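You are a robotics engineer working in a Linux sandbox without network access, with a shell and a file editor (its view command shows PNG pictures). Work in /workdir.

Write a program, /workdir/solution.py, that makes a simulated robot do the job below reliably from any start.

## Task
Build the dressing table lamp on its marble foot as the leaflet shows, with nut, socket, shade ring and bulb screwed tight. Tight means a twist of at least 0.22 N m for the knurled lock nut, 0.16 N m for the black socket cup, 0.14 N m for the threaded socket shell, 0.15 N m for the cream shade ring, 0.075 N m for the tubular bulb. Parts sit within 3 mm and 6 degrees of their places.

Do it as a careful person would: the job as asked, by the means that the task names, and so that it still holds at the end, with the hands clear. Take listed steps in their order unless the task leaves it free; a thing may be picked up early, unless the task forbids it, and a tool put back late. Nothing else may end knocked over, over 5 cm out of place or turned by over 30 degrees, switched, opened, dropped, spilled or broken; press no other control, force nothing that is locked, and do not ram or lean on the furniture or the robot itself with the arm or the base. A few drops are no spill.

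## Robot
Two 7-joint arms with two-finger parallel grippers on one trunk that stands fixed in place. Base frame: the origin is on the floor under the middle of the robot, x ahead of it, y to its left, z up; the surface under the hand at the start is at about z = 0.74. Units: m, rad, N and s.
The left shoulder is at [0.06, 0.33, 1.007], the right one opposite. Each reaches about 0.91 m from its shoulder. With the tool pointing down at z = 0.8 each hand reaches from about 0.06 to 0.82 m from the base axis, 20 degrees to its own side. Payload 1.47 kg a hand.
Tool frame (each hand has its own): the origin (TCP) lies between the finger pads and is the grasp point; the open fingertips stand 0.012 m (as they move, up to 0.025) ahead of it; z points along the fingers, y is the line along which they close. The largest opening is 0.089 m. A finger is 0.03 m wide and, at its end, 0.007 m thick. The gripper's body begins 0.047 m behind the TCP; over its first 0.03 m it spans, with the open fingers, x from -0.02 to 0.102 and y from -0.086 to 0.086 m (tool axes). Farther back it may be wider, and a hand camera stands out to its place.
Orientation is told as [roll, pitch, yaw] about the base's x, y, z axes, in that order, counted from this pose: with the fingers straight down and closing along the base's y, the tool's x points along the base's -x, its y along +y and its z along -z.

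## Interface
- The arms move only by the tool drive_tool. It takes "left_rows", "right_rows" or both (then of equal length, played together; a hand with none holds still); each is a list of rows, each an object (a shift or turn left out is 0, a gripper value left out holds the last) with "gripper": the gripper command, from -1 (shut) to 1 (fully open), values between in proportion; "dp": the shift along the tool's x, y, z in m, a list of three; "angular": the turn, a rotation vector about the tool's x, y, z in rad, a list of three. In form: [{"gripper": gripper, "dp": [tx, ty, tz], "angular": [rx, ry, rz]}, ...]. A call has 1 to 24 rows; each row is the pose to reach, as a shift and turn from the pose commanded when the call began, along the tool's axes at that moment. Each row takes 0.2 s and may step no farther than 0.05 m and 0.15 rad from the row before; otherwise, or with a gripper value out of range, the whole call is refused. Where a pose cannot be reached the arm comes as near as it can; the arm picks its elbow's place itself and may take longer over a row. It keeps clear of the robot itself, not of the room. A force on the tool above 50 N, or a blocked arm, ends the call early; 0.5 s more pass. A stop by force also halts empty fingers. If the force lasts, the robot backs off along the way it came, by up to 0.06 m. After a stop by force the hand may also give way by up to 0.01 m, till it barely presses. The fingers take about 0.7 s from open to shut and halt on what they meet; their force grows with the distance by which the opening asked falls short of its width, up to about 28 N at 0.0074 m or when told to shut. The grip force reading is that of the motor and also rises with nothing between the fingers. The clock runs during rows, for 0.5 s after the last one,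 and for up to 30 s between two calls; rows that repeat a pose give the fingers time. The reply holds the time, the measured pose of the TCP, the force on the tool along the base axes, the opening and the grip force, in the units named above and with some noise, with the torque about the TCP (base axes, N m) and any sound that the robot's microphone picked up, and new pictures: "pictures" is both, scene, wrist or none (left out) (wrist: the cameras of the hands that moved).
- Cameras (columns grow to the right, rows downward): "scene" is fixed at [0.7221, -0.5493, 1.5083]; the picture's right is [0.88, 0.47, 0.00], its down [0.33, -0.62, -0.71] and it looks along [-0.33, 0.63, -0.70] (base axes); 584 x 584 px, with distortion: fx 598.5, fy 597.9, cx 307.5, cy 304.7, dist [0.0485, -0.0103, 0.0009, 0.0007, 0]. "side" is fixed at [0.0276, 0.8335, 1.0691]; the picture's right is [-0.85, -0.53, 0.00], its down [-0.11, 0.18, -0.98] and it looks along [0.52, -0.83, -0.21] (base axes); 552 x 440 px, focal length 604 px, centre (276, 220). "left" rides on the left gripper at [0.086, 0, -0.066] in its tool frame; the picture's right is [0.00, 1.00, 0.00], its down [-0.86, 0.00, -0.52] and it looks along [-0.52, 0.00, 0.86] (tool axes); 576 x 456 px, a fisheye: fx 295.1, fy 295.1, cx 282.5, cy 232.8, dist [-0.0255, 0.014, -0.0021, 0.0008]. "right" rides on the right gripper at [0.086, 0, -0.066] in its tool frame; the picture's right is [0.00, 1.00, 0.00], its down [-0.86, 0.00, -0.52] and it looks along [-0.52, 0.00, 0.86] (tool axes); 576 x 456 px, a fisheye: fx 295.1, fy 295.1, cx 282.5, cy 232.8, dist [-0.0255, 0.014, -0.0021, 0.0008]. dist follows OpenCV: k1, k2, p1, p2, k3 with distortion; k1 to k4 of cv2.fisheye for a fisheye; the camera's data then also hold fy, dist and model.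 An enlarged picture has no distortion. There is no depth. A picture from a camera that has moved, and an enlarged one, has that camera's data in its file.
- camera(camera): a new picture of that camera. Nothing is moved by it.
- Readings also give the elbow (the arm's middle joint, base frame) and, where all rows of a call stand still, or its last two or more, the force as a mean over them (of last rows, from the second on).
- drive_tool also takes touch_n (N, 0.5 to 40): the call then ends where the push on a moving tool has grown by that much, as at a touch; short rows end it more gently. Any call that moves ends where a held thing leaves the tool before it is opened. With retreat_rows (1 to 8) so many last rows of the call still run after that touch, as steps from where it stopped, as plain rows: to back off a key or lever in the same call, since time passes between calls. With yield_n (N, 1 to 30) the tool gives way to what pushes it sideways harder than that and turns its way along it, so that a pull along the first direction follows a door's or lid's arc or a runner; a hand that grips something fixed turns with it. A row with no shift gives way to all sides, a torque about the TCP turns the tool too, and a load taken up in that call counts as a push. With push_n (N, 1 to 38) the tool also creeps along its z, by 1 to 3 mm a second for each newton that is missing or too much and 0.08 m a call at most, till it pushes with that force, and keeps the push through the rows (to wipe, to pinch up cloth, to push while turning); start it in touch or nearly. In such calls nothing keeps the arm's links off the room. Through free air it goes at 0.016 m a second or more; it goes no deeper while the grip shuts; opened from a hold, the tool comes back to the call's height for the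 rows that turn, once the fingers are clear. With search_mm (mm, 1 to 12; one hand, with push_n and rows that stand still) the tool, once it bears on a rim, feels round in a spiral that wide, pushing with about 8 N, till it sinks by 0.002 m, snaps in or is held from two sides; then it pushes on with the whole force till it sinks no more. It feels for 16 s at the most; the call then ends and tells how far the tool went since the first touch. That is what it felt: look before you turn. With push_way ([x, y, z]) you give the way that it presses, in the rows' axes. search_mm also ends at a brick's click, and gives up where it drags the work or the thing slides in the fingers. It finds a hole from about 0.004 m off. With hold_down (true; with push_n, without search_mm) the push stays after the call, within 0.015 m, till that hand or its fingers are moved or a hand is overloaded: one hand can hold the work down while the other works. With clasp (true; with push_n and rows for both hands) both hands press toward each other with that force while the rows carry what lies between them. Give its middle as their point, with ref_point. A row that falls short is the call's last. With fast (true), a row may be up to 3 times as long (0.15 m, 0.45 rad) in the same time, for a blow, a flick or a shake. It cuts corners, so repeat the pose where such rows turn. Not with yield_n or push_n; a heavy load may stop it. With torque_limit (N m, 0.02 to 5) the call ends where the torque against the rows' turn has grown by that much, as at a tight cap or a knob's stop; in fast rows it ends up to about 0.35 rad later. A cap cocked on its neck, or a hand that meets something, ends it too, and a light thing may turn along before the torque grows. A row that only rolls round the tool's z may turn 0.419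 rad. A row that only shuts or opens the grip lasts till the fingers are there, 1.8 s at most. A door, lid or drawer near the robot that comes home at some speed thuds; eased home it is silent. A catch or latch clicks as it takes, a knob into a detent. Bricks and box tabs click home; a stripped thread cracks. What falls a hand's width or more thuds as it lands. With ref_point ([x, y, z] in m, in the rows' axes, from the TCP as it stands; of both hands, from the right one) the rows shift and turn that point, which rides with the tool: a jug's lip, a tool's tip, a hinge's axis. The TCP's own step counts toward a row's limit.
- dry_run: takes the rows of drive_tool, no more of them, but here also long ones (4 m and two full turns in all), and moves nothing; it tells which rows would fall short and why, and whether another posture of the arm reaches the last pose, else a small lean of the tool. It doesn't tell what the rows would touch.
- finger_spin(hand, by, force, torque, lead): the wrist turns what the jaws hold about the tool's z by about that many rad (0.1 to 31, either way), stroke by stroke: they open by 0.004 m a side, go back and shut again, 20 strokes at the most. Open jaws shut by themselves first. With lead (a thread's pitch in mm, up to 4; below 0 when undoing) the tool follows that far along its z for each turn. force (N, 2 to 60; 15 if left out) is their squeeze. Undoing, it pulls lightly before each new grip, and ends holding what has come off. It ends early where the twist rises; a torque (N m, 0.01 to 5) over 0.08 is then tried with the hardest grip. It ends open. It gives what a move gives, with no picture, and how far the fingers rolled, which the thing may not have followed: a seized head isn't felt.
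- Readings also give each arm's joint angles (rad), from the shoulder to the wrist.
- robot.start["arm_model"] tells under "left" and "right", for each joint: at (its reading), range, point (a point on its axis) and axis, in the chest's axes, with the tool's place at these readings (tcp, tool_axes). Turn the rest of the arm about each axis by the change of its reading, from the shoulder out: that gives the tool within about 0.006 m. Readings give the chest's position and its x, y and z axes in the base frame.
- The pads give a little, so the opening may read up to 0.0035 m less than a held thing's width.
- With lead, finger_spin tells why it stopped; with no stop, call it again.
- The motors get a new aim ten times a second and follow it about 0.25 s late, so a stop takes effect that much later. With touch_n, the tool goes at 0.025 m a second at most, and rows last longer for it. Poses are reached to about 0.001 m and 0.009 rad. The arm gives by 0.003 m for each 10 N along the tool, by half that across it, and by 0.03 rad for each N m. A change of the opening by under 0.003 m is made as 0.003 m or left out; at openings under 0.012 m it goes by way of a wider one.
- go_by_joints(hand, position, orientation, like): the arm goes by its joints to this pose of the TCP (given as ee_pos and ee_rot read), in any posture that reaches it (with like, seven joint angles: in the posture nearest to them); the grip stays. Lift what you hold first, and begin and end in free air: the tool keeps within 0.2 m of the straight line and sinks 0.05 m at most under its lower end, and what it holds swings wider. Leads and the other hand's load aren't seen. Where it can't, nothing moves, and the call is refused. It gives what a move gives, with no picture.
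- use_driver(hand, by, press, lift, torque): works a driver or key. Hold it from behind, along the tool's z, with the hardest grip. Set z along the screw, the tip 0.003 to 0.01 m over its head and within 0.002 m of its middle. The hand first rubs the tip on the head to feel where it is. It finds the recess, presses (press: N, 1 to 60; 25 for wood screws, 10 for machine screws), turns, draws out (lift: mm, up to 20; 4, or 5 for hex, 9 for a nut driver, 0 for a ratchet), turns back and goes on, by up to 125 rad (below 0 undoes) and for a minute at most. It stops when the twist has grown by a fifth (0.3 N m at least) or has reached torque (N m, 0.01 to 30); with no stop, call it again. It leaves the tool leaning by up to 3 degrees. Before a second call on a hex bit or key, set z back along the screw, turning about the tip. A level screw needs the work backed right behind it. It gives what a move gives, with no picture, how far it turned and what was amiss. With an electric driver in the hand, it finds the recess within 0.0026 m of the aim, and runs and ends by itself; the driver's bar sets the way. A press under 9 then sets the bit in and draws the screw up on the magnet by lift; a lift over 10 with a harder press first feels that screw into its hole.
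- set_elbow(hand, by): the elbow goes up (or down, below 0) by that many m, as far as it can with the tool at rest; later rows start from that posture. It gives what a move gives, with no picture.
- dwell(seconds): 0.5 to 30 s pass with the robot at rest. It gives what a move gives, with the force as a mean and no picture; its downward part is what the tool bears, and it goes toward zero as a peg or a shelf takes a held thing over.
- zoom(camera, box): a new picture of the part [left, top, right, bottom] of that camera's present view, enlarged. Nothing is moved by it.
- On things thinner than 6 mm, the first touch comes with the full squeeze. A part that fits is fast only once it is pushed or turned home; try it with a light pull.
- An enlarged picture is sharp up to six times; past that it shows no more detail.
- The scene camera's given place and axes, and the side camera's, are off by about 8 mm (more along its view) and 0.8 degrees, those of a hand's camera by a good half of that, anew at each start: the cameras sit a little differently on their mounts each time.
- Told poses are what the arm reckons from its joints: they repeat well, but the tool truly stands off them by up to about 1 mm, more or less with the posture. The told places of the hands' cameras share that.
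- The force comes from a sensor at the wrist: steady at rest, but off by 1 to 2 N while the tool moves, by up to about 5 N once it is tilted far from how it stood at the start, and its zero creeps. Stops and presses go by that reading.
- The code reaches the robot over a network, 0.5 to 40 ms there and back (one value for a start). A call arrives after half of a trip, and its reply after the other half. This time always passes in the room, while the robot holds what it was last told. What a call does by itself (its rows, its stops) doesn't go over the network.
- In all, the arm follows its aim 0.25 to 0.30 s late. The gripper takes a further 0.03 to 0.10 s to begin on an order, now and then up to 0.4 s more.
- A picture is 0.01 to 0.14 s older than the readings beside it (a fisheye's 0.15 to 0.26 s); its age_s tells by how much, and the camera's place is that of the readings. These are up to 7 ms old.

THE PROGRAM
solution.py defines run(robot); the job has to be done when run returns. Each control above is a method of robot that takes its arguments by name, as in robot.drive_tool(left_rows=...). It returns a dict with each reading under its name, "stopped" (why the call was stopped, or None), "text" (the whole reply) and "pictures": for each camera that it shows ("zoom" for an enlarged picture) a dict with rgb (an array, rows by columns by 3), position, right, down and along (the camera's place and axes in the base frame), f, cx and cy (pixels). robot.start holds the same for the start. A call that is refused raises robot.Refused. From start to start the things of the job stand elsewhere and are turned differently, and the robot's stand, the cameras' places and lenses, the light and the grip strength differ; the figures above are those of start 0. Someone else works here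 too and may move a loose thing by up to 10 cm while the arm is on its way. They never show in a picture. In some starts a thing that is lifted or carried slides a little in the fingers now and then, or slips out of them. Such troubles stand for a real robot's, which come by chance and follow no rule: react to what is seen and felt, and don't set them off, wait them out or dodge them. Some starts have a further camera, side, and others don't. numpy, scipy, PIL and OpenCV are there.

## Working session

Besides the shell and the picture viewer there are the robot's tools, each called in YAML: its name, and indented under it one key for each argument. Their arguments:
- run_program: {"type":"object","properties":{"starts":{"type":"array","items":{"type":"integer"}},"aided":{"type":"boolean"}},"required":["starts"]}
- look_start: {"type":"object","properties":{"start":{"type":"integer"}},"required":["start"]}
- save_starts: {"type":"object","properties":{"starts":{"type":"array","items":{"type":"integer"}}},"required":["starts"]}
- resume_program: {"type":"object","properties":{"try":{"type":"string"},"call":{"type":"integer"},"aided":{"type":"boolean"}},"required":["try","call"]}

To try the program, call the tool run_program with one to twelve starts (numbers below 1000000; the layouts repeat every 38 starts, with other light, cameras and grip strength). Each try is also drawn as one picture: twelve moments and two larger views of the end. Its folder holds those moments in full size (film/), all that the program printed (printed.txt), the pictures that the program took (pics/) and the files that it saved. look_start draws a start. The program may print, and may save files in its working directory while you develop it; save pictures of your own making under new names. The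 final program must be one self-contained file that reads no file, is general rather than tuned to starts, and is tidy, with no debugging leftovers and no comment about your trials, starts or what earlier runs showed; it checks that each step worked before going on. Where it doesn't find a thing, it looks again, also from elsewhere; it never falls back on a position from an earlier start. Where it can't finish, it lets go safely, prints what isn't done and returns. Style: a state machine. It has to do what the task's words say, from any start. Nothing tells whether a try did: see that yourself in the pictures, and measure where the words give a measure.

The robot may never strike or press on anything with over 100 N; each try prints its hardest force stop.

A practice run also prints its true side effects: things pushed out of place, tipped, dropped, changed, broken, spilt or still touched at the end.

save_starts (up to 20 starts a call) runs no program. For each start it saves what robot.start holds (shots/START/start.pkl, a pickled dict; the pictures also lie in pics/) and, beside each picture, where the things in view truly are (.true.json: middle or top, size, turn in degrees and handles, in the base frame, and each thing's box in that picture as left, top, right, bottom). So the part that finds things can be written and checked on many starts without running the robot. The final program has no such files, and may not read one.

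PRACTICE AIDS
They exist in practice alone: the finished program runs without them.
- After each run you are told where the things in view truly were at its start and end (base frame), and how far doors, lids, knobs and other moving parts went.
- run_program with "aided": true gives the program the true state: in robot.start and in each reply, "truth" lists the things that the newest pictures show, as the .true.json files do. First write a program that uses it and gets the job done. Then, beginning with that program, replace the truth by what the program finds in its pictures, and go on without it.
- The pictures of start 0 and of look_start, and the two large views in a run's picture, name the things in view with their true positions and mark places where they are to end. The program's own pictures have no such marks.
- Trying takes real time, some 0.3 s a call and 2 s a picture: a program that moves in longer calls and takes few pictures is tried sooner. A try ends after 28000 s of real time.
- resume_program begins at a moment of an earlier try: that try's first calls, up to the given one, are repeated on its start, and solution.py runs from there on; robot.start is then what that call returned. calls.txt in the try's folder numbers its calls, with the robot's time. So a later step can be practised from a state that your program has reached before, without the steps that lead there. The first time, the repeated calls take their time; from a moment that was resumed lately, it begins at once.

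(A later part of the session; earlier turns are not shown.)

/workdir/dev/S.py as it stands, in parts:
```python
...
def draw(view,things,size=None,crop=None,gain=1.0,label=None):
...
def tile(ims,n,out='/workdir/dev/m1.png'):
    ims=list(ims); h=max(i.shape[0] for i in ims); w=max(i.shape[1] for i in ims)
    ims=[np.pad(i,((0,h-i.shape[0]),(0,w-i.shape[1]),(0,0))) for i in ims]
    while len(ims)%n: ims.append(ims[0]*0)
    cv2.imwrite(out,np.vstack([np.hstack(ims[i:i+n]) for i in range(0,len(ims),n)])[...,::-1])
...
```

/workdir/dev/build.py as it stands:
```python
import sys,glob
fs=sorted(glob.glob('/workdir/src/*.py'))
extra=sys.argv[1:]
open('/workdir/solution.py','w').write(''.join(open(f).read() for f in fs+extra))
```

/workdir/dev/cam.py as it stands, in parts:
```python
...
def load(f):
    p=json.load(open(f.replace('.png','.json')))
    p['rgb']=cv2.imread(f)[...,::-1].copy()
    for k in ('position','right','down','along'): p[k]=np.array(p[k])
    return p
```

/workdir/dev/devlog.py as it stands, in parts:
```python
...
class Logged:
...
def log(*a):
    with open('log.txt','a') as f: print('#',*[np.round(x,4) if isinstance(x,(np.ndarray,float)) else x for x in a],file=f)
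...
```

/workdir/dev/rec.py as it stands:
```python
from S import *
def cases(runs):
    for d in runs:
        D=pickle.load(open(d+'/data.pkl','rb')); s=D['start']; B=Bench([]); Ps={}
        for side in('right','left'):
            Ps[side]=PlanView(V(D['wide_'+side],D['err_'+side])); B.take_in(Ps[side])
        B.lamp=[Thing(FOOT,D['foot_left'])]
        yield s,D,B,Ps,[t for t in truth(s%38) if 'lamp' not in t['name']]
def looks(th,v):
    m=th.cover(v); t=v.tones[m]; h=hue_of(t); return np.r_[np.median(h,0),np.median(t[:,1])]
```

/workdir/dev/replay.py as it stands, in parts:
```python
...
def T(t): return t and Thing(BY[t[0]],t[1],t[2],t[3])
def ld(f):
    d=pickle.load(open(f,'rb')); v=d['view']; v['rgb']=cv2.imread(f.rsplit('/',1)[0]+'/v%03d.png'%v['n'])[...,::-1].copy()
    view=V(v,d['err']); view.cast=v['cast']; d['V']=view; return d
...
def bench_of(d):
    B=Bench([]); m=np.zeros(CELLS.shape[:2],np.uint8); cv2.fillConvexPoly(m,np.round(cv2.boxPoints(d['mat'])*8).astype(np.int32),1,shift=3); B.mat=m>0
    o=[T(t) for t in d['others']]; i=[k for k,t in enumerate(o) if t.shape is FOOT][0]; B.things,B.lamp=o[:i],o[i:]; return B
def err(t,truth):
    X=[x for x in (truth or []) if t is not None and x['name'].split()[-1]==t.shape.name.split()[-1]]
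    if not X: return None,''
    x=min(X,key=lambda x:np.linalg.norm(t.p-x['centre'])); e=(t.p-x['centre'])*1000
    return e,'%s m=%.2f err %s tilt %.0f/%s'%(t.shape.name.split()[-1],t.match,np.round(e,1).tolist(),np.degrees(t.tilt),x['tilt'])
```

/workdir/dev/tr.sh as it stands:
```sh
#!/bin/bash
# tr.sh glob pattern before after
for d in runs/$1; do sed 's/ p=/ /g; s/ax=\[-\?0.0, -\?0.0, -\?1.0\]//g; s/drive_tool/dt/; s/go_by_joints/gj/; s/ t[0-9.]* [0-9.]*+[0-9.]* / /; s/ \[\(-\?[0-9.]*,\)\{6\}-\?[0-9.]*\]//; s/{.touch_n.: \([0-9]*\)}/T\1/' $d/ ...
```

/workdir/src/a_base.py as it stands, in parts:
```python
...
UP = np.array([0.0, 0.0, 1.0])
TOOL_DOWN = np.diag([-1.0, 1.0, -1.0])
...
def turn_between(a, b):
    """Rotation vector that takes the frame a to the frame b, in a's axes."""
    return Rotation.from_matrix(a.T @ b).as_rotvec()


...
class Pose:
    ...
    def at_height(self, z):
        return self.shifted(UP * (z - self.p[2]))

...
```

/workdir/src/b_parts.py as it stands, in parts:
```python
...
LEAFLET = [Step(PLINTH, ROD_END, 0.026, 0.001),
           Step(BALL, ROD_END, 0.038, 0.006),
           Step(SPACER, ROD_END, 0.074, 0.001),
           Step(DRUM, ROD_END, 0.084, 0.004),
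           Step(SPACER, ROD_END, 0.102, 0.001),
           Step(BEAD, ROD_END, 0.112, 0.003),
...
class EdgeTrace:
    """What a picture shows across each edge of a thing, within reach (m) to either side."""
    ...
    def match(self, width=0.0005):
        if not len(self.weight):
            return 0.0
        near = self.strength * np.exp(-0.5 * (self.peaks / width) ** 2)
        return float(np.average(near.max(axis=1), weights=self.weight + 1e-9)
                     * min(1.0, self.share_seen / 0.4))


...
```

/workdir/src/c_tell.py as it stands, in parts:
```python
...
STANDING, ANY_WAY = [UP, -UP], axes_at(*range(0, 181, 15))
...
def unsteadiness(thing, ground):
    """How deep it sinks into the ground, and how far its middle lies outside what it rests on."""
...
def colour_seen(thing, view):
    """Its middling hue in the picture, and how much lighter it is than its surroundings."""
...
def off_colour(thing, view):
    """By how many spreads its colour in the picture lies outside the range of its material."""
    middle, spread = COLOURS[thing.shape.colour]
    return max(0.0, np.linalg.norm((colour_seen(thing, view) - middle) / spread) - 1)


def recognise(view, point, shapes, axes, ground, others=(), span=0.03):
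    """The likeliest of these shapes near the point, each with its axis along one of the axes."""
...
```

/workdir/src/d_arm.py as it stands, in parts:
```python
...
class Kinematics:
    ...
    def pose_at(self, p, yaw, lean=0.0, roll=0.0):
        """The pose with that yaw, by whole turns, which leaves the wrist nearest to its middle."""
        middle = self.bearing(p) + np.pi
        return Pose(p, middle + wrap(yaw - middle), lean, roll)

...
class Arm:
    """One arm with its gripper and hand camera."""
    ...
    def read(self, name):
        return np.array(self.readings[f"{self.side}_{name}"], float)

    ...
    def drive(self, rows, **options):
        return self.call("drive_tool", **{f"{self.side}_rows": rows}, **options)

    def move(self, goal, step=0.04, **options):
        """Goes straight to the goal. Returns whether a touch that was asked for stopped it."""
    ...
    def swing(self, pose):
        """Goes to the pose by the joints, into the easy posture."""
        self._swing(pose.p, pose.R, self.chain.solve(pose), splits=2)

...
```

```bash
cd /workdir; grep -rho "; the commanded[^\"']*" runs/*/printed.txt runs/*/log.txt 2>/dev/null | sort | uniq -c | head; cat > dev/probe2.py <<'EOF'

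import sys
sys.path.insert(0,'/workdir/dev')
from devlog import Logged,log
def run(robot):
    robot=Logged(robot); readings=dict(robot.start)
    rng=np.random.default_rng(0)
    for side,yaw,lean in (('right',-0.5,0),('left',-2.9,0.3)):
        arm=Arm(robot,side,readings)
        other=Arm(robot,'left' if side=='right' else 'right',readings); other.move(other.pose.at_height(1.1)); other.swing(other.home)
        pose=arm.chain.pose_at(np.array([0.42,0.0,1.02]),yaw,lean); arm.move(arm.pose.at_height(1.1)); arm.swing(pose)
        p,R=pose.p.copy(),pose.R
        def rep(tag): log('E',side,tag,np.round(1000*(arm.p-p),2).tolist(),np.round(1000*R@turn_between(R,arm.R),1).tolist())
        rep('gj')
        for i in range(14):
            d=rng.normal(size=3)*(0.001 if i%2 else 0.006)
            arm.drive([{'dp':(R.T@d).tolist()}]*3); p=p+d; rep('rnd %s'%np.round(d*1000,1).tolist())
        for i in range(8):
            d=-UP*0.006
            arm.drive([{'dp':(R.T@d*(k+1)/4).tolist()} for k in range(4)],touch_n=8); p=p+d; rep('down')
        r=arm.drive([{'dp':(R.T@-UP*0.04*(k+1)/4).tolist()} for k in range(4)],touch_n=0.5); print(r['text'])
        arm.move(arm.pose.at_height(1.1))
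EOF
python3 dev/build.py dev/probe2.py
cd dev; python3 - <<'EOF'
from replay import *
ims=[]
for f in ('../runs/017_start22/v322_lamp.pkl','../runs/017_start6/v270_lamp.pkl','../runs/017_start18/v216_lamp.pkl'):
    d=ld(f); print(d['truth'][-1]); ims+=[draw(d['V'],[T(d['got'])],size=500,crop=0.016,label=f[8:-4])]
tile(ims,3)
EOF
```

```text
      8 ; the commanded pose is now the measured one
      4 ; the commanded pose is now the measured one [
     15 ; the commanded pose now l 
      5 ; the commanded pose now li 
     14 ; the commanded pose now lies on the row
{'name': 'marble lamp foot', 'centre': [0.443, 0.015, 0.825], 'size': [0.14, 0.14, 0.153], 'yaw': -90.0, 'tilt': 0, 'foot_top_z': [0.749, 0.902]}
{'name': 'marble lamp foot', 'centre': [0.393, -0.085, 0.825], 'size': [0.14, 0.14, 0.153], 'yaw': -90.0, 'tilt': 0, 'foot_top_z': [0.749, 0.902]}
{'name': 'marble lamp foot', 'centre': [0.393, -0.085, 0.825], 'size': [0.14, 0.14, 0.153], 'yaw': -90.0, 'tilt': 0, 'foot_top_z': [0.749, 0.902]}
```

run_program:
  starts: [9]
  aided: true

```text
start 9: the program ran to its end; ended at 73 s after 56 calls; force stops 0; side effects: none; picture: runs/019_start9/film.png
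truly, at the start (base frame, m): brass plinth middle [0.393, 0.255, 0.755], turned -90.0 degrees; teal ceramic ball middle [0.608, 0.138, 0.767], turned -13.0 degrees; brass spacer middle [0.361, 0.167, 0.754], turned -169.0 degrees; walnut drum middle [0.584, 0.236, 0.758], turned -60.0 degrees; brass spacer middle [0.358, 0.113, 0.754], turned 22.0 degrees; pink ceramic bead middle [0.455, 0.205, 0.76], turned 12.0 degrees; porcelain core middle [0.419, -0.114, 0.769], turned -81.0 degrees; brass gallery dish middle [0.397, -0.196, 0.754], turned 83.0 degrees; amber glass chimney middle [0.354, -0.055, 0.791], turned 159.0 degrees; brass crown middle [0.63, 0.034, 0.763], turned -157.0 degrees; knurled lock nut middle [0.518, 0.125, 0.754], turned -119.0 degrees; black socket cup middle [0.327, 0.304, 0.752], turned 27.0 degrees; threaded socket shell middle [0.612, -0.264, 0.767], turned 55.0 degrees; cream shade ring middle [0.673, -0.146, 0.749], turned 175.0 degrees; tubular bulb middle [0.555, -0.259, 0.783], turned -80.0 degrees; marble lamp foot middle [0.493, 0.015, 0.825], turned -90.0 degrees
truly, at the end (base frame, m): brass plinth middle [0.393, 0.255, 0.755], turned -90.0 degrees; teal ceramic ball middle [0.608, 0.138, 0.767], turned -13.0 degrees; brass spacer middle [0.361, 0.167, 0.754], turned -169.0 degrees; walnut drum middle [0.584, 0.236, 0.758], turned -60.0 degrees; brass spacer middle [0.358, 0.113, 0.754], turned 22.0 degrees; pink ceramic bead middle [0.455, 0.205, 0.76], turned 12.0 degrees; porcelain core middle [0.419, -0.114, 0.769], turned -81.0 degrees; brass gallery dish middle [0.397, -0.196, 0.754], turned 83.0 degrees; amber glass chimney middle [0.354, -0.055, 0.791], turned 159.0 degrees; brass crown middle [0.63, 0.034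, 0.763], turned -157.0 degrees; knurled lock nut middle [0.518, 0.125, 0.754], turned -119.0 degrees; black socket cup middle [0.327, 0.304, 0.752], turned 27.0 degrees; threaded socket shell middle [0.612, -0.264, 0.767], turned 55.0 degrees; cream shade ring middle [0.673, -0.146, 0.749], turned 175.0 degrees; tubular bulb middle [0.555, -0.259, 0.783], turned -80.0 degrees; marble lamp foot middle [0.493, 0.015, 0.825], turned -90.0 degrees
time_s: 34.6
left_ee_pos: [0.2999, 0.5204, 1.0998]
left_ee_rot: [0.0, 0.003, -3.14]
left_contact_force: [-0.2, 0.4, 0.0]
left_ft_torque: [-0.06, -0.02, 0.01]
left_finger_gap: 0.0888
left_grip_force: 0.1
left_joint angles: [-0.67, -0.576, 0.0, 2.182, 0.002, 1.532, -0.67]
left_elbow: [-0.03, 0.258, 1.2809]
right_ee_pos: [0.4131, 0.0048, 0.9638]
right_ee_rot: [-0.003, 0.002, -0.503]
right_contact_force: [-0.1, 0.2, -0.3]
right_ft_torque: [-0.02, -0.01, 0.0]
right_finger_gap: 0.0888
right_grip_force: 0.0
right_joint angles: [0.89, 0.063, -0.134, 1.977, 0.01, 1.105, -1.888]
right_elbow: [0.11, -0.2799, 1.2961]
right joints allow a turn about the tool's z of: [4.887, -1.047]
chest position: [0.0001, 0.0, 1.007]
chest axes: [[1.0, 0.0, 0.0], [0.0, 1.0, 0.0], [0.0, 0.0, 1.0]]
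stopped in row 1 (right hand): the force on the tool changed by as much as was asked; the commanded pose now lies on the row's line, as far along as the tool got
time_s: 71.5
left_ee_pos: [0.4391, 0.024, 1.0057]
left_ee_rot: [0.0, -0.297, -2.903]
left_contact_force: [-0.2, 0.0, 0.2]
left_ft_torque: [-0.01, -0.04, 0.01]
left_finger_gap: 0.0888
left_grip_force: 0.1
left_joint angles: [0.574, 0.201, 0.0, 1.669, 0.215, 1.484, 0.773]
left_elbow: [0.152, 0.27, 1.284]
right_ee_pos: [0.2999, -0.52, 1.0999]
right_ee_rot: [0.002, 0.002, 3.138]
right_contact_force: [0.0, -0.1, 0.0]
right_ft_torque: [0.02, 0.01, 0.0]
right_finger_gap: 0.0888
right_grip_force: 0.0
right_joint angles: [-0.67, -0.574, 0.002, 2.182, 0.0, 1.532, -0.667]
right_elbow: [-0.0302, -0.258, 1.2812]
left joints allow a turn about the tool's z of: [3.84, -2.269]
chest position: [-0.0, 0.0, 1.007]
chest axes: [[1.0, 0.0, 0.0001], [0.0, 1.0, 0.0], [-0.0001, 0.0, 1.0]]
stopped in row 1 (left hand): the force on the tool changed by as much as was asked; the commanded pose now lies on the row's line, as far along as the tool got
```

View /workdir/dev/m1.png

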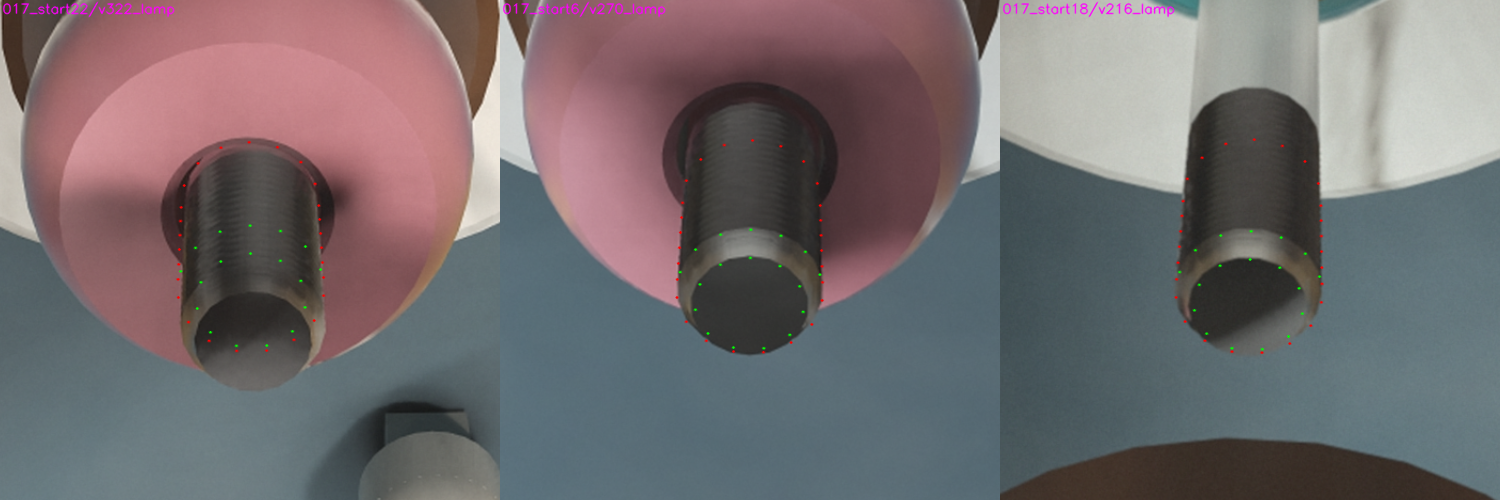

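```bash
cd /workdir; grep '# E' runs/019_start9/log.txt | cut -c5-
```

```text
right gj [0.0, 0.9, 0.3] [-4.4, 2.4, -1.0]
right rnd [0.8, -0.8, 3.8] [-0.05, 0.29, 0.26] [-0.8, 2.7, -2.0]
right rnd [0.1, -0.5, 0.4] [-0.16, 0.83, -0.2] [-0.8, 2.7, -2.0]
right rnd [7.8, 5.7, -4.2] [0.12, -0.05, -0.28] [-0.8, 2.7, -2.0]
right rnd [-1.3, -0.6, 0.0] [-0.02, -0.13, -0.32] [-0.8, 2.7, -2.0]
right rnd [-14.0, -1.3, -7.5] [-0.07, 0.18, -0.05] [-0.8, 2.7, -2.0]
right rnd [-0.7, -0.5, -0.3] [-0.64, 0.03, 0.17] [-0.8, 2.7, -2.0]
right rnd [2.5, 6.3, -0.8] [-0.31, 0.07, -0.06] [-0.8, 2.7, -2.0]
right rnd [1.4, -0.7, 0.4] [-0.27, 0.24, -0.51] [-0.8, 2.7, -2.0]
right rnd [5.4, 0.6, -4.5] [-0.39, 0.07, -0.05] [-0.8, 2.7, -2.0]
right rnd [-0.9, -0.5, 0.2] [0.43, 0.53, -0.17] [-0.8, 2.7, -2.0]
right rnd [-6.1, -1.3, -1.0] [0.19, 0.18, -0.42] [-0.8, 2.7, -2.0]
right rnd [0.5, 0.2, 0.4] [0.05, 0.07, 0.53] [-0.8, 2.7, -2.0]
right rnd [-3.9, -0.8, 4.7] [-0.03, 0.15, -0.17] [0.1, 2.2, -1.0]
right rnd [1.5, -1.3, 1.5] [0.18, -0.39, -0.59] [-0.8, 2.7, -3.0]
right down [0.38, -0.09, -0.09] [-0.8, 2.7, -3.0]
right down [-0.22, -0.09, -0.09] [-1.7, 3.2, -3.0]
right down [-0.12, 0.31, -0.09] [-0.8, 2.7, -3.0]
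right down [-0.32, 0.01, -0.39] [-1.7, 3.2, -3.0]
right down [-0.32, 0.01, -0.39] [-0.8, 2.7, -3.0]
right down [-0.12, 0.31, 0.01] [-0.8, 2.7, -3.0]
right down [0.08, 0.21, -0.29] [-0.8, 2.7, -3.0]
right down [-0.12, 0.31, -0.09] [-0.8, 2.7, -3.0]
left gj [-0.1, -0.4, -0.4] [0.2, -1.0, -3.0]
left rnd [8.1, 4.7, 1.6] [-0.18, 0.01, 0.21] [0.7, -2.9, -3.0]
left rnd [-0.3, 1.5, 2.0] [0.14, -0.15, 0.65] [0.7, -2.9, -3.0]
left rnd [10.8, 7.9, 2.1] [-0.07, 0.16, 0.21] [0.7, -2.9, -3.0]
left rnd [-1.2, -0.0, 0.7] [0.14, 0.67, 0.35] [0.7, -2.9, -3.0]
left rnd [-7.7, 2.4, 2.6] [-0.03, -0.2, -0.53] [0.7, -2.9, -3.0]
left rnd [0.7, -1.2, -0.7] [0.17, 0.78, 0.13] [0.7, -2.9, -3.0]
left rnd [-2.6, -7.0, 10.4] [0.29, 0.2, 0.2] [0.7, -2.9, -3.0]
left rnd [-0.5, 0.3, -0.3] [-0.01, 0.27, 0.36] [0.7, -2.9, -3.0]
left rnd [9.5, 7.9, 3.8] [0.28, 0.15, 0.26] [0.7, -2.9, -3.0]
left rnd [-2.2, 0.1, 0.7] [0.09, -0.4, -0.13] [0.7, -2.9, -3.0]
left rnd [6.0, -3.7, 10.9] [0.26, 0.1, -0.26] [0.7, -2.9, -3.0]
left rnd [-1.3, -0.7, 0.9] [0.29, 0.17, 0.01] [0.7, -2.9, -3.0]
left rnd [0.3, 12.0, 1.1] [0.19, -0.45, -0.12] [0.7, -2.9, -3.0]
left rnd [-0.6, -0.4, -1.1] [-0.08, 0.13, -0.03] [0.7, -2.9, -3.0]
left down [0.22, -0.07, -0.13] [0.7, -2.9, -3.0]
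left down [-0.28, -0.07, 0.27] [0.7, -2.9, -3.0]
left down [0.32, -0.17, 0.47] [0.7, -2.9, -3.0]
left down [-0.08, -0.17, 0.47] [0.7, -2.9, -3.0]
left down [-0.28, -0.17, 0.17] [0.7, -2.9, -3.0]
left down [-0.28, -0.17, 0.07] [0.7, -2.9, -3.0]
left down [0.02, 0.03, -0.13] [0.7, -2.9, -3.0]
left down [0.22, 0.13, 0.37] [0.7, -2.9, -3.0]
```

```bash
cd /workdir/dev; cat > t22.py <<'EOF'
from replay import *
for dr in sorted(glob.glob('../runs/'+sys.argv[1])):
    fs=sorted(glob.glob(dr+'/v*_lamp.pkl')); 
    if not fs: continue
    L={}
    for f in fs[-4:]:
        d=pickle.load(open(f,'rb'))
        for x in d['truth']: L[x['name'].split()[-1]]=x
    if 'foot' not in L: continue
    f=np.array(L['foot']['centre'])
    print(dr[8:],' '.join('%s%s%s'%(k,np.round(1000*(np.array(L[k]['centre'])-f))[:2].astype(int).tolist(),'' if L[k]['tilt']%180==0 else 't%d'%L[k]['tilt']) for k in ('nut','cup','shell','dish','ring','bulb','chimney','crown') if k in L))
EOF
python3 t22.py '017*'; cd ..; dev/tr.sh '017_start[05]' 'PUT_ON \(gallery\|glass\|brass crown\)' 2 9 170 | grep -v ' dt [lr]  '
```

```text
017_start0 nut[0, 0] cup[0, 0] shell[0, 0] dish[0, 1] ring[0, 0] bulb[0, 0] chimney[1, 1] crown[2, 1]
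017_start1 nut[0, 0] cup[0, 0] shell[0, 0] dish[1, -1] ring[0, 0] bulb[0, 0] chimney[1, -1] crown[2, 0]
017_start18 nut[0, 0] cup[0, 0] shell[0, 0] dish[1, 0] ring[0, 0] bulb[0, 0] chimney[1, 0] crown[1, -1]
017_start20 nut[163, 90]t20 cup[23, -113] shell[97, -214] dish[-40, -231] ring[-124, -371] bulb[113, -273] chimney[202, -145]t90 crown[157, 212]t28
017_start22 nut[0, 0] cup[0, 0] shell[0, 0] dish[1, 0] ring[0, 0] bulb[0, 0] chimney[1, 0] crown[2, 0]
017_start3 nut[0, 0] cup[0, 0] shell[0, 0] dish[1, 0] ring[0, 0] bulb[0, 0] chimney[0, 0] crown[0, 1]
017_start5 nut[0, 0] cup[0, 0] shell[0, 0] dish[1, -1] ring[0, 0] bulb[0, 0] chimney[1, 0] crown[1, 0]
017_start6 nut[0, 0] cup[0, 0] shell[0, 0] dish[0, 0] ring[0, 0] bulb[0, 0] chimney[1, 0] crown[2, 1]
0: # load dish [-0.3, 0.0, 18.3]  m=0.00 -> dish [-0.8, 0.5, 18.2] ax=[0.002, -0.002, -1.0] m=0.79 ERR [-0.7, -0.7, -0.6] tilt 0/0 yaw -141.0
0: # lamp shell [442.4, 65.0, 931.0]  m=0.75 -> shell [442.4, 64.4, 931.0]  m=0.75 ERR [-0.6, -0.6, -0.0] tilt 0/0 yaw -76.0
0: # ===== PUT_ON gallery dish troubles 0
0: 543 dt r T8 [0.4424,0.0656,0.9456] [-0.005,0.002,-1.996] [-1.4,-2.5,5.0] 0.0557  
0: # ===== CHECK gallery dish troubles 0
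0: # lamp dish [442.0, 64.9, 928.0]  m=0.79 -> dish [442.5, 65.2, 928.0]  m=0.87 ERR [-0.5, -0.8, -0.0] tilt 0/0 yaw -141.0
0: # ===== CHOOSE shade ring troubles 0
0: --
0: # load chimney [0.5, -0.0, 29.7]  m=0.00 -> chimney [-0.4, 0.2, 29.8] ax=[0.008, 0.001, -1.0] m=0.80 ERR [-1.3, -0.5, -0.5] tilt 0/1 yaw -172.0
0: # lamp dish [442.5, 65.2, 928.0]  m=0.87 -> dish [442.7, 65.3, 928.0]  m=0.91 ERR [-0.3, -0.7, -0.0] tilt 0/0 yaw -155.0
0: # ===== PUT_ON glass chimney troubles 0
0: 636 dt r T8 [0.4428,0.0658,1.0386] [0.002,0.007,-2.25] [-0.1,-1.0,-1.0] 0.0464  
0: 637 dt r T8 [0.4426,0.0657,1.0028] [0.002,0.007,-2.25] [-0.3,-1.7,-0.9] 0.0464  
0: 638 dt r T8 [0.4427,0.0655,0.9981] [-0.003,0.012,-2.241] [-1.3,-2.3,4.0] 0.0464  
0: # ===== CHECK glass chimney troubles 0
0: --
0: # load crown [10.8, -0.0, 27.6] ax=[-0.296, 0.0, -0.955] m=0.00 -> crown [10.5, -0.9, 27.3] ax=[-0.295, -0.004, -0.956] m=0.82 ERR [-0.4, 0.5, -0.1] tilt 0/0 yaw 180.0
0: # lamp chimney [443.4, 65.7, 968.5]  m=0.85 -> chimney [444.2, 66.9, 968.5]  m=0.85 ERR [0.2, 0.9, 0.5] tilt 0/0 yaw -172.0
0: # ===== PUT_ON brass crown troubles 0
0: 662 dt l T8 [0.4428,0.0658,1.0468] [-0.002,-0.298,-3.136] [-1.9,0.6,5.6] 0.0141  
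0: # ===== CHECK brass crown troubles 0
0: # lamp crown [444.8, 65.9, 1018.0]  m=0.82 -> crown [445.1, 66.7, 1018.0]  m=0.85 ERR [0.1, 0.7, -0.0] tilt 0/0 yaw 180.0
0: # ===== CHOOSE  troubles 0
5: # load dish [0.1, -0.0, 18.2]  m=0.00 -> dish [0.2, -1.2, 18.2] ax=[0.003, 0.0, -1.0] m=0.79 ERR [-0.0, 2.1, -0.2] tilt 0/0 yaw -179.0
5: # lamp shell [392.5, 15.3, 931.0]  m=0.69 -> shell [392.9, 16.5, 931.0]  m=0.73 ERR [0.9, 1.5, -0.0] tilt 0/0 yaw 136.0
5: # ===== PUT_ON gallery dish troubles 0
5: 459 dt l T8 [0.3935,0.0146,0.9454] [0.0,0.003,-3.134] [0.3,-0.1,0.3] 0.056 stopped in row 23 (left hand): TOUCH 
5: # ===== CHECK gallery dish troubles 0
5: # lamp dish [393.8, 14.6, 928.0]  m=0.79 -> dish [393.6, 15.7, 928.0]  m=0.84 ERR [0.6, 1.7, -0.0] tilt 0/0 yaw -179.0
5: # ===== CHOOSE shade ring troubles 0
5: --
5: # load chimney [0.2, -0.0, 31.2]  m=0.00 -> chimney [0.2, 0.8, 31.4] ax=[-0.002, 0.001, -1.0] m=0.80 ERR [-0.3, -0.5, -0.1] tilt 0/180 yaw 49.0
5: # lamp dish [393.6, 15.7, 928.0]  m=0.84 -> dish [393.2, 14.0, 928.0]  m=0.89 ERR [0.2, 0.0, -0.0] tilt 0/0 yaw 175.0
5: # ===== PUT_ON glass chimney troubles 0
5: 583 dt r T8 [0.3927,0.0145,1.0402] [0.0,-0.007,-1.955] [0.1,0.5,-0.1] 0.0472  
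5: 584 dt r T8 [0.3925,0.0143,1.0047] [0.0,0.0,-1.955] [0.1,0.7,-0.4] 0.0468  
5: 585 dt r T8 [0.3929,0.015,0.9996] [0.0,0.003,-1.955] [-0.4,-0.2,5.0] 0.0468  
5: # ===== CHECK glass chimney troubles 0
5: --
5: # load crown [0.2, -0.0, 26.1]  m=0.00 -> crown [0.5, -1.0, 26.0]  m=0.84 ERR [0.5, 2.1, -0.4] tilt 0/0 yaw -168.0
5: # lamp chimney [393.6, 15.1, 968.5]  m=0.73 -> chimney [393.3, 16.8, 968.5]  m=0.83 ERR [0.3, 1.8, 0.5] tilt 0/180 yaw 49.0
5: # ===== PUT_ON brass crown troubles 0
5: 611 dt l T8 [0.3927,0.0156,1.0436] [0.002,0.005,-3.142] [0.5,0.3,6.6] 0.0136  
5: # ===== CHECK brass crown troubles 0
5: # lamp crown [393.4, 15.5, 1018.0]  m=0.84 -> crown [393.7, 16.9, 1018.0]  m=0.84 ERR [0.7, 1.9, -0.0] tilt 0/0 yaw -168.0
5: # ===== CHOOSE  troubles 0
```

```bash
cd /workdir/dev; cat > t23.py <<'EOF'
from replay import *
import re,collections
S=collections.defaultdict(list)
for dr in sorted(glob.glob('../runs/'+sys.argv[1])):
    L=open(dr+'/log.txt').read().split('\n'); k=0
    for i,l in enumerate(L):
        if l.startswith('# load'): ld_=np.array(eval(re.findall(r'p=(\[.*?\])',l)[1]))/1000
        if l.startswith('# ===== CHOOSE') and 'troubles 0' in l and '===== CHECK' in ''.join(L[max(0,i-5):i]): k+=1
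        if l.startswith('# ===== PUT_ON'):
            j=i+1; last=None
            while not L[j].startswith('#'):
                if 'touch_n' in L[j]: last=L[j]
                j+=1
            if not last: continue
            a=[eval(x) for x in re.findall(r'\[[-0-9.,]*\]',last)[:3]]
            R=Rotation.from_euler('xyz',a[1]).as_matrix()@TOOL_DOWN; z=a[0][2]+(R@ld_)[2]
            S[k].append('%.1f%s%s'%(1000*(z-LEAFLET[k].rest),'t' if 'TOUCH' in last else '','!' if 'TROUBLE' in L[j] else ''))
for k in sorted(S): print(LEAFLET[k].shape.name,*S[k])
EOF
python3 t23.py '017*'; cd ..; dev/tr.sh '017_start20' 'no free way' 22 1 200 | head -30
```

```text
brass plinth 0.5t 0.6t -0.4t 0.1t -0.0t -0.1 0.5t 1.0t
teal ball 0.5t 0.2 -0.3 -0.2t 0.3t 0.1t -0.2
brass spacer -0.3 0.5t -0.3 -0.2t -0.0 0.3t 0.4
walnut drum -0.0t 0.0 66.0t! -0.6 -0.2t -0.5 -0.1t 66.1t! -0.1
brass spacer 0.1 -0.2 0.0t -0.1t -0.1 -0.4 0.3
pink bead -0.1 0.1 -0.2 0.2t -0.1 -0.2t 0.1t
lock nut 0.2 -0.0 -0.4 13.0t! 0.1t -0.3t 0.0 11.1t! -0.5t
socket cup 0.6t 0.3t 3.0t 0.5t 0.3t 0.2t 0.7
porcelain core 0.6t 11.4t! 0.4t 12.3t! 12.0t! -0.6t -0.2 -0.3 -0.2t -0.1t
socket shell -1.2t -1.2 -1.0 -0.8t -0.7 0.5t -1.2
gallery dish -0.6 -0.6 -0.8 -0.5 -0.5 -0.8t -0.3
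shade ring 10.7t! -2.8 11.4t! -1.2 -1.0t 11.9t! -2.5 -2.3 1.5t 14.3t! 15.1t! -2.6
bulb 1.6 -0.1 -0.0 1.5t -0.1 1.1t -0.3
glass chimney -0.2 -0.4 -0.5 -0.3 -0.8 -0.3 -0.3
brass crown -0.4 -0.6 -0.9 -0.5 -0.6 -0.4 -0.6
20: 132 dt l  [0.4477,0.0638,0.8051] [0.006,-0.636,-3.142] [-0.3,1.2,0.5] 0.0583  
20: # ===== CHECK brass plinth troubles 0
20: 133 dt l  [0.448,0.0644,0.9485] [0.005,-0.634,-3.142] [-0.2,1.3,0.3] 0.0583  
20: # lamp plinth [442.7, 64.1, 781.0]  m=0.82 -> plinth [443.3, 63.8, 781.0]  m=0.74 ERR [1.3, -0.2, -0.0] tilt 0/0 yaw -109.0
20: # ===== CHOOSE teal ball troubles 0
20: # ===== APPROACH teal ball troubles 0
20: # grasp right [0.2843 0.31   0.7768] [ 3.1196 -0.0428  0.    ] firm 8.8 open 67 down [0.4973 0.2148 0.7789] [6.1246 0.38   0.    ]
20: 135 dt l  [0.4481,0.0651,1.0986] [0.005,-0.634,-3.142] [-0.2,1.4,0.3] 0.0583  
20: 136 gj l  [0.2993,0.5201,1.0999] [0.002,0.002,3.14] [-0.2,0.0,-0.3] 0.0583  
20: 137 dt l  [0.3007,0.5198,1.0999] [0.0,0.0,3.14] [-0.3,0.4,-0.2] 0.0583  
20: 138 gj r  [0.2856,0.3094,0.9806] [0.002,0.042,3.115] [-0.1,-0.7,0.1] 0.0577  
20: 139 dt r  [0.2842,0.3094,0.9795] [0.002,0.042,3.119] [-0.3,-0.7,0.7] 0.0667  
20: 140 dt r  [0.284,0.311,0.8296] [0.002,0.042,3.119] [-0.5,-0.7,0.5] 0.0667  
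20: # examine ball [284.8, 310.0, 764.0] ax=[-0.41, 0.009, 0.912] m=0.69 -> ball [281.6, 309.7, 764.2] ax=[-0.417, -0.001, 0.909] m=0.82 ERR [-1.4, -0.3, 0.2] tilt 25/24 yaw 61.0
20: # ===== PICK teal ball troubles 0
20: 142 dt r  [0.2817,0.3096,0.8306] [-0.016,0.052,3.128] [-0.6,-0.5,0.0] 0.0667  
20: 143 dt r T6 [0.2814,0.3096,0.7767] [-0.01,0.05,3.124] [-0.3,-0.6,0.7] 0.0667  
20: 144 dt r  [0.2801,0.3096,0.777] [-0.01,0.05,3.124] [-0.2,-0.9,0.6] 0.0667  
20: 145 dt r  [0.2813,0.3096,0.7769] [-0.01,0.05,3.124] [-0.4,-1.0,0.7] 0.0667  
20: 146 dt r  [0.2811,0.3094,0.7771] [-0.002,0.049,3.121] [-0.5,-1.5,0.8] 0.0515  
20: 147 dt r  [0.2818,0.309,0.8305] [-0.011,0.049,3.12] [0.0,-0.5,-0.8] 0.0515  
20: # ===== SET_DOWN teal ball troubles 0
20: # !!!!! TROUBLE no free way for the right arm
20: # ===== RECOVER teal ball troubles 1
20: 148 dt r  [0.2818,0.309,0.8304] [-0.011,0.049,3.12] [-0.1,-0.6,-0.8] 0.0515  
20: # ===== PUT_BACK teal ball troubles 1
20: # ===== SET_DOWN teal ball troubles 1
20: # !!!!! TROUBLE no free way for the right arm
20: # ===== RECOVER teal ball troubles 2
20: 149 dt r  [0.2818,0.309,0.8304] [-0.011,0.049,3.12] [-0.1,-0.6,-0.8] 0.0515  
```

```bash
cd /workdir; dev/tr.sh '017*' 'not where it was' 2 0 200 | grep -v ' dt \|--\|TROUBLE'; echo; for s in 0 3 5 18 22; do grep -h "# found" runs/017_start$s/log.txt | python3 -c "
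import sys,re
for l in sys.stdin:
    m=re.search(r'ERR (\[.*?\]) tilt (\d+)/(\d+)',l)
    if not m: 
        if 'stand' not in l: print($s,l[:120].strip())
        continue
    e=eval(m.group(1))
    if max(map(abs,e))>4 or min(abs(int(m.group(2))-int(m.group(3))),abs(180-int(m.group(2))-int(m.group(3))))>12: print($s,l[8:150].strip())
"; done
```

```text
0: # examine spacer [694.7, -54.7, 752.7] ax=[-0.049, 0.998, 0.027] m=0.51 -> None ERR [250.7, -119.7, -75.3] tilt 88/0 yaw 35.0
0: # examine spacer [342.5, 244.7, 754.0]  m=0.67 -> None ERR [0.5, 1.7, -0.0] tilt 0/0 yaw 88.0
0: # examine core [253.6, -36.0, 750.6] ax=[-0.998, -0.01, 0.066] m=0.67 spin=85.0 -> None ERR [-1.4, 2.0, -0.4] tilt 86/90 yaw -87.0
18: # examine ball [528.6, -52.2, 767.0]  m=0.71 -> None ERR [15.6, 53.8, -0.0] tilt 0/0 yaw -177.0
18: # examine bulb [512.9, -409.6, 774.0]  m=0.60 -> None ERR [-0.1, 1.4, 0.0] tilt 0/0 yaw -52.0
22: # examine plinth [526.8, 268.7, 755.0]  m=0.85 -> None ERR [67.8, 1.7, -0.0] tilt 0/0 yaw -6.0
3: # examine cup [542.1, -202.9, 761.0]  m=0.75 spin=151.3 -> None ERR [-33.9, -65.9, -0.0] tilt 0/0 yaw -42.0
3: # examine bulb [662.1, -302.1, 774.0]  m=0.52 -> None ERR [0.1, 0.9, -0.0] tilt 0/0 yaw -59.0
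5: # examine cup [274.9, -78.0, 761.0]  m=0.71 spin=157.4 -> None ERR [-21.1, 62.0, -0.0] tilt 0/0 yaw -107.0

0 bulb p=[337.4, 240.1, 783.0] ax=[0.0, 0.0, 1.0] m=0.71 ERR [-232.6, 373.1, -0.0] tilt 0/0 yaw -132.0
0 spacer p=[694.7, -54.7, 752.7] ax=[-0.049, 0.998, 0.027] m=0.51 ERR [352.7, -297.7, -1.3] tilt 88/0 yaw 88.0
3 bulb p=[351.3, 84.6, 783.0] ax=[0.0, 0.0, 1.0] m=0.66 ERR [-310.7, 387.6, 9.0] tilt 0/0 yaw -59.0
18 bulb p=[262.3, 160.2, 782.8] ax=[-0.046, -0.31, 0.95] m=0.62 ERR [-250.7, 571.2, 8.8] tilt 18/0 yaw -52.0
```

```bash
cd /workdir/dev; cat > t24.py <<'EOF'
from replay import *
ims=[]
for f in sorted(glob.glob('../runs/'+sys.argv[1]+'/v*_examine.pkl')):
    d=pickle.load(open(f,'rb')); a=T(d['thing']); e,_=err(a,d['truth'])
    if d['got'] is None and e is not None and np.linalg.norm(e)<10:
        d=ld(f); B=bench_of(d); v=d['V']; oth=B.things+B.lamp
        r=recognise(v,a.p,[a.shape],ANY_WAY,B.ground,oth,0.015); b=r[0]
        print(f,err(b,d['truth'])[1],'raw %.2f'%EdgeTrace(b,v,0.0015,oth).match(),'seen %.2f'%EdgeTrace(b,v,0.0015,oth).share_seen,'off %.2f'%off_colour(b,v),colour_seen(b,v),'unst %.4f'%unsteadiness(b,B.ground),[ (t.shape.name,np.round(t.p,3)) for t in oth if np.linalg.norm(t.p-a.p)<0.05])
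        ims.append(draw(v,[b],size=390,label=f[8:-12]))
tile(ims,4)
EOF
export OMP_NUM_THREADS=1; python3 t24.py '017*'
```

```text
../runs/017_start0/v261_examine.pkl spacer m=0.38 err [0.3, 0.5, 2.2] tilt 10/0 raw 0.51 seen 0.22 off 0.46 [-0.0545 -0.1372  1.0773] unst 0.0003 [('bulb', array([0.337, 0.24 , 0.783]))]
../runs/017_start0/v422_examine.pkl core m=0.65 err [-0.5, -0.2, -0.4] tilt 90/90 raw 0.73 seen 1.00 off 0.28 [-0.0225 -0.0158 -0.541 ] unst 0.0001 []
../runs/017_start18/v522_examine.pkl bulb m=0.38 err [-0.0, 1.4, -0.0] tilt 0/0 raw 0.71 seen 1.00 off 1.34 [ 0.1194 -0.214  -0.1171] unst 0.0000 []
../runs/017_start3/v440_examine.pkl bulb m=0.31 err [-0.3, 0.2, -0.0] tilt 0/0 raw 0.64 seen 1.00 off 1.33 [ 0.1092 -0.2236 -0.0991] unst 0.0000 []
```

View /workdir/dev/m1.png

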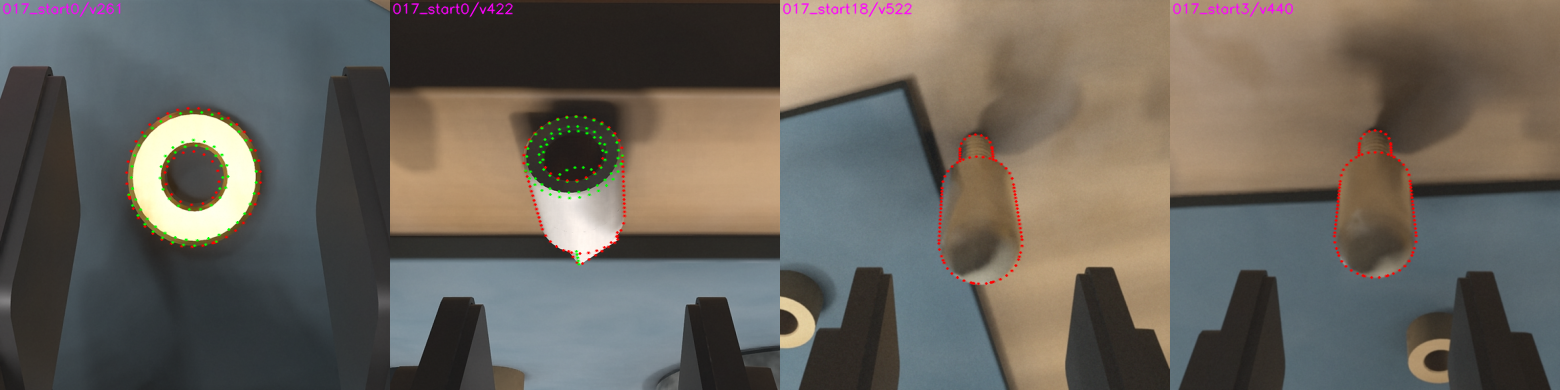

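```bash
cd /workdir/dev; cat > t25.py <<'EOF'
"""replay the surveys of a run offline"""
from replay import *
import re
def surveys(dr):
    for f in sorted(glob.glob(dr+'/v*_plan.pkl')): yield f
if __name__=='__main__':
  for s in (0,3,18):
    L=open('../runs/017_start%d/log.txt'%s).read().split('\n')
    for i,l in enumerate(L):
        if 'found bulb' in l or 'found spacer' in l: print(s,i,l[:130],[x.split()[0] for x in L[:i] if ' camera ' in x][-1])
EOF
python3 t25.py; ls ../runs/017_start0 | head -70 | tr '\n' ' '; ls ../runs/017_start0/pics | head -30 | tr '\n' ' '; cat t13.py
```

```text
0 93 # found bulb p=[337.4, 240.1, 783.0] ax=[0.0, 0.0, 1.0] m=0.71 ERR [-232.6, 373.1, -0.0] tilt 0/0 yaw -132.0 52
0 96 # found spacer p=[287.3, 240.6, 750.9] ax=[-0.596, 0.012, 0.803] m=0.79 ERR [0.3, 1.6, -0.1] tilt 37/36 yaw -28.0 52
0 115 # found spacer p=[694.7, -54.7, 752.7] ax=[-0.049, 0.998, 0.027] m=0.51 ERR [352.7, -297.7, -1.3] tilt 88/0 yaw 88.0 81
0 347 # found spacer p=[342.5, 244.7, 754.0] ax=[0.0, 0.0, 1.0] m=0.67 ERR [0.5, 1.7, -0.0] tilt 0/0 yaw 88.0 243
0 401 # found spacer p=[341.8, 244.5, 754.0] ax=[0.0, 0.0, 1.0] m=0.67 ERR [-0.2, 1.5, -0.0] tilt 0/0 yaw 88.0 285
0 402 # found bulb p=[568.6, -131.8, 783.1] ax=[0.0, 0.0, 1.0] m=0.60 ERR [-1.4, 1.2, 0.1] tilt 0/0 yaw -132.0 285
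3 92 # found spacer p=[554.0, 31.0, 754.0] ax=[0.0, 0.0, 1.0] m=0.79 ERR [1.0, 0.0, -0.0] tilt 0/0 yaw 137.0 52
3 98 # found bulb p=[351.3, 84.6, 783.0] ax=[0.0, 0.0, 1.0] m=0.66 ERR [-310.7, 387.6, 9.0] tilt 0/0 yaw -59.0 52
3 117 # found spacer p=[351.7, 91.0, 754.0] ax=[0.0, 0.0, 1.0] m=0.64 ERR [0.7, 2.0, 0.0] tilt 0/0 yaw 47.0 81
3 118 # found bulb p=[662.1, -302.1, 774.0] ax=[0.0, 0.0, 1.0] m=0.52 ERR [0.1, 0.9, -0.0] tilt 0/0 yaw -59.0 81
3 633 # found bulb p=[661.7, -301.7, 774.0] ax=[0.0, 0.0, 1.0] m=0.82 ERR [-0.3, 1.3, -0.0] tilt 0/0 yaw -59.0 445
18 86 # found spacer p=[484.2, 34.6, 754.0] ax=[0.0, 0.0, 1.0] m=0.78 ERR [0.2, -1.4, -0.0] tilt 0/0 yaw 89.0 52
18 93 # found bulb p=[262.3, 160.2, 782.8] ax=[-0.046, -0.31, 0.95] m=0.62 ERR [-250.7, 571.2, 8.8] tilt 18/0 yaw -52.0 52
18 110 # found bulb p=[512.9, -409.6, 774.0] ax=[0.0, 0.0, 1.0] m=0.60 ERR [-0.1, 1.4, 0.0] tilt 0/0 yaw -52.0 77
18 111 # found spacer p=[262.3, 169.1, 754.0] ax=[0.0, 0.0, 1.0] m=0.57 ERR [-0.7, 0.1, -0.0] tilt 0/0 yaw 55.0 77
18 757 # found bulb p=[512.3, -409.6, 774.0] ax=[0.0, 0.0, 1.0] m=0.68 ERR [-0.7, 1.4, 0.0] tilt 0/0 yaw -52.0 527
calls.txt film film.png log.txt pics printed.txt solution.py v008.png v009.png v012.png v015.png v018.png v021.png v024.png v027.png v033.png v036.png v039.png v042.png v045.png v048.png v052.png v052_plan.pkl v053.png v054.png v055.png v056.png v057.png v058.png v059.png v060.png v061.png v062.png v063.png v064.png v065.png v066.png v067.png v068.png v069.png v070.png v071.png v072.png v073.png v074.png v075.png v076.png v081.png v081_plan.pkl v082.png v083.png v084.png v085.png v086.png v087.png v088.png v094.png v094_examine.pkl v105.png v105_load.pkl v106.png v106_lamp.pkl v116.png v116_lamp.pkl v120.png v120_examine.pkl v131.png v131_load.pkl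 v132.png v132_lamp.pkl 000_left.json 000_left.png 000_right.json 000_right.png 000_scene.json 000_scene.png 000_side.json 000_side.png 010_right.json 010_right.png 011_zoom.json 011_zoom.png 015_zoom.json 015_zoom.png 018_zoom.json 018_zoom.png 022_zoom.json 022_zoom.png 025_zoom.json 025_zoom.png 029_zoom.json 029_zoom.png 032_zoom.json 032_zoom.png 040_zoom.json 040_zoom.png 043_zoom.json 043_zoom.png 047_zoom.json 047_zoom.png from rec import *
EXP=list(SH.values())[:-1]+[SPACER,WIDE_STAND,SLIM_STAND]
ims=[]
for s,D,B,Ps,T in cases(sys.argv[1:] or ['/workdir/runs/014_start%d'%s for s in(1,18,24)]):
    t0=time.time(); where={}
    for side in('right','left'):
        vs=[(seed,V(p,D['err_'+side])) for seed,p in D['zooms_'+side]]
        for _,v in vs: v.cast=Ps[side].cast
        def zoom(pt,r): return min(vs,key=lambda x:np.linalg.norm(np.cross(x[0]-x[1].p,unit(pt-x[1].p))))[1]
        n=len(B.things); B.identify(Ps[side],zoom,EXP)
        for th in B.things[n:]: where[th]=zoom(th.p,0)
    print('start',s,'missing',[m.name for m in B.missing(EXP)],round(time.time()-t0))
    for th in B.things:
        c=[t for t in T if SH[t['name'].split()[-1]] is th.shape]
        if not c: continue
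        t=min(c,key=lambda t:np.linalg.norm(th.p-t['centre'])); e=1000*np.linalg.norm(th.p-t['centre'])
        if e>4 or abs(np.degrees(th.tilt)-t['tilt'])>4:
            print('  %-14s m%.2f e%.1f tilt %.0f / %d'%(th.shape.name,th.match,e,np.degrees(th.tilt),t['tilt']),th.p)
            ims.append(draw(where[th],[th],size=300,crop=0.06,label='%d %s'%(s,th.shape.name)))
if ims: tile(ims,5)
```

```bash
cd /workdir/dev; cat ../runs/017_start0/pics/011_zoom.json; echo; cat cam.py | head -20; ls ../runs/017_start0/pics | wc -l;  ls ../runs/017_start0/v*.png | wc -l; ls -la ../runs/017_start0/pics | sed -n 10,16p; du -sh ../runs; df -h /workdir | tail -1
```

```text
{"position": [0.2937, -0.0409, 1.1871], "right": [0.0001, 1.0, 0.0019], "down": [0.859, -0.0011, 0.5119], "along": [0.5119, 0.0017, -0.859], "f": 728.4, "cx": 74.3, "cy": 447.9, "age_s": 0.192}
import numpy as np, cv2, json
def project(p, X):
    X=np.asarray(X,float); d=X-np.asarray(p['position'])
    x,y,z=d@np.asarray(p['right']),d@np.asarray(p['down']),d@np.asarray(p['along'])
    fy=p.get('fy',p['f'])
    if p.get('model')=='fisheye':
        r=np.hypot(x,y)+1e-12; th=np.arctan2(r,z); k=p['dist']
        td=th*(1+k[0]*th**2+k[1]*th**4+k[2]*th**6+k[3]*th**8)
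        a,b=x/r*td,y/r*td
    else:
        a,b=x/z,y/z
        if 'dist' in p:
            k=p['dist']; r2=a*a+b*b; s=1+k[0]*r2+k[1]*r2**2+k[4]*r2**3
            a,b=a*s+2*k[2]*a*b+k[3]*(r2+2*a*a), b*s+k[2]*(r2+2*b*b)+2*k[3]*a*b
    return np.stack([p['f']*a+p['cx'],fy*b+p['cy']],-1)
def load(f):
    p=json.load(open(f.replace('.png','.json')))
    p['rgb']=cv2.imread(f)[...,::-1].copy()
    for k in ('position','right','down','along'): p[k]=np.array(p[k])
    return p
364
178
-rw-r--r-- 1 agent agent    198 Jan  1  1970 000_side.json
-rw-r--r-- 1 agent agent 406076 Jan  1  1970 000_side.png
-rw-r--r-- 1 agent agent    268 Jan  1  1970 010_right.json
-rw-r--r-- 1 agent agent 348164 Jan  1  1970 010_right.png
-rw-r--r-- 1 agent agent    193 Jan  1  1970 011_zoom.json
-rw-r--r-- 1 agent agent 371438 Jan  1  1970 011_zoom.png
-rw-r--r-- 1 agent agent    199 Jan  1  1970 015_zoom.json
1.7G	../runs
/dev/vda        252G  3.3G   78G   4% /
```

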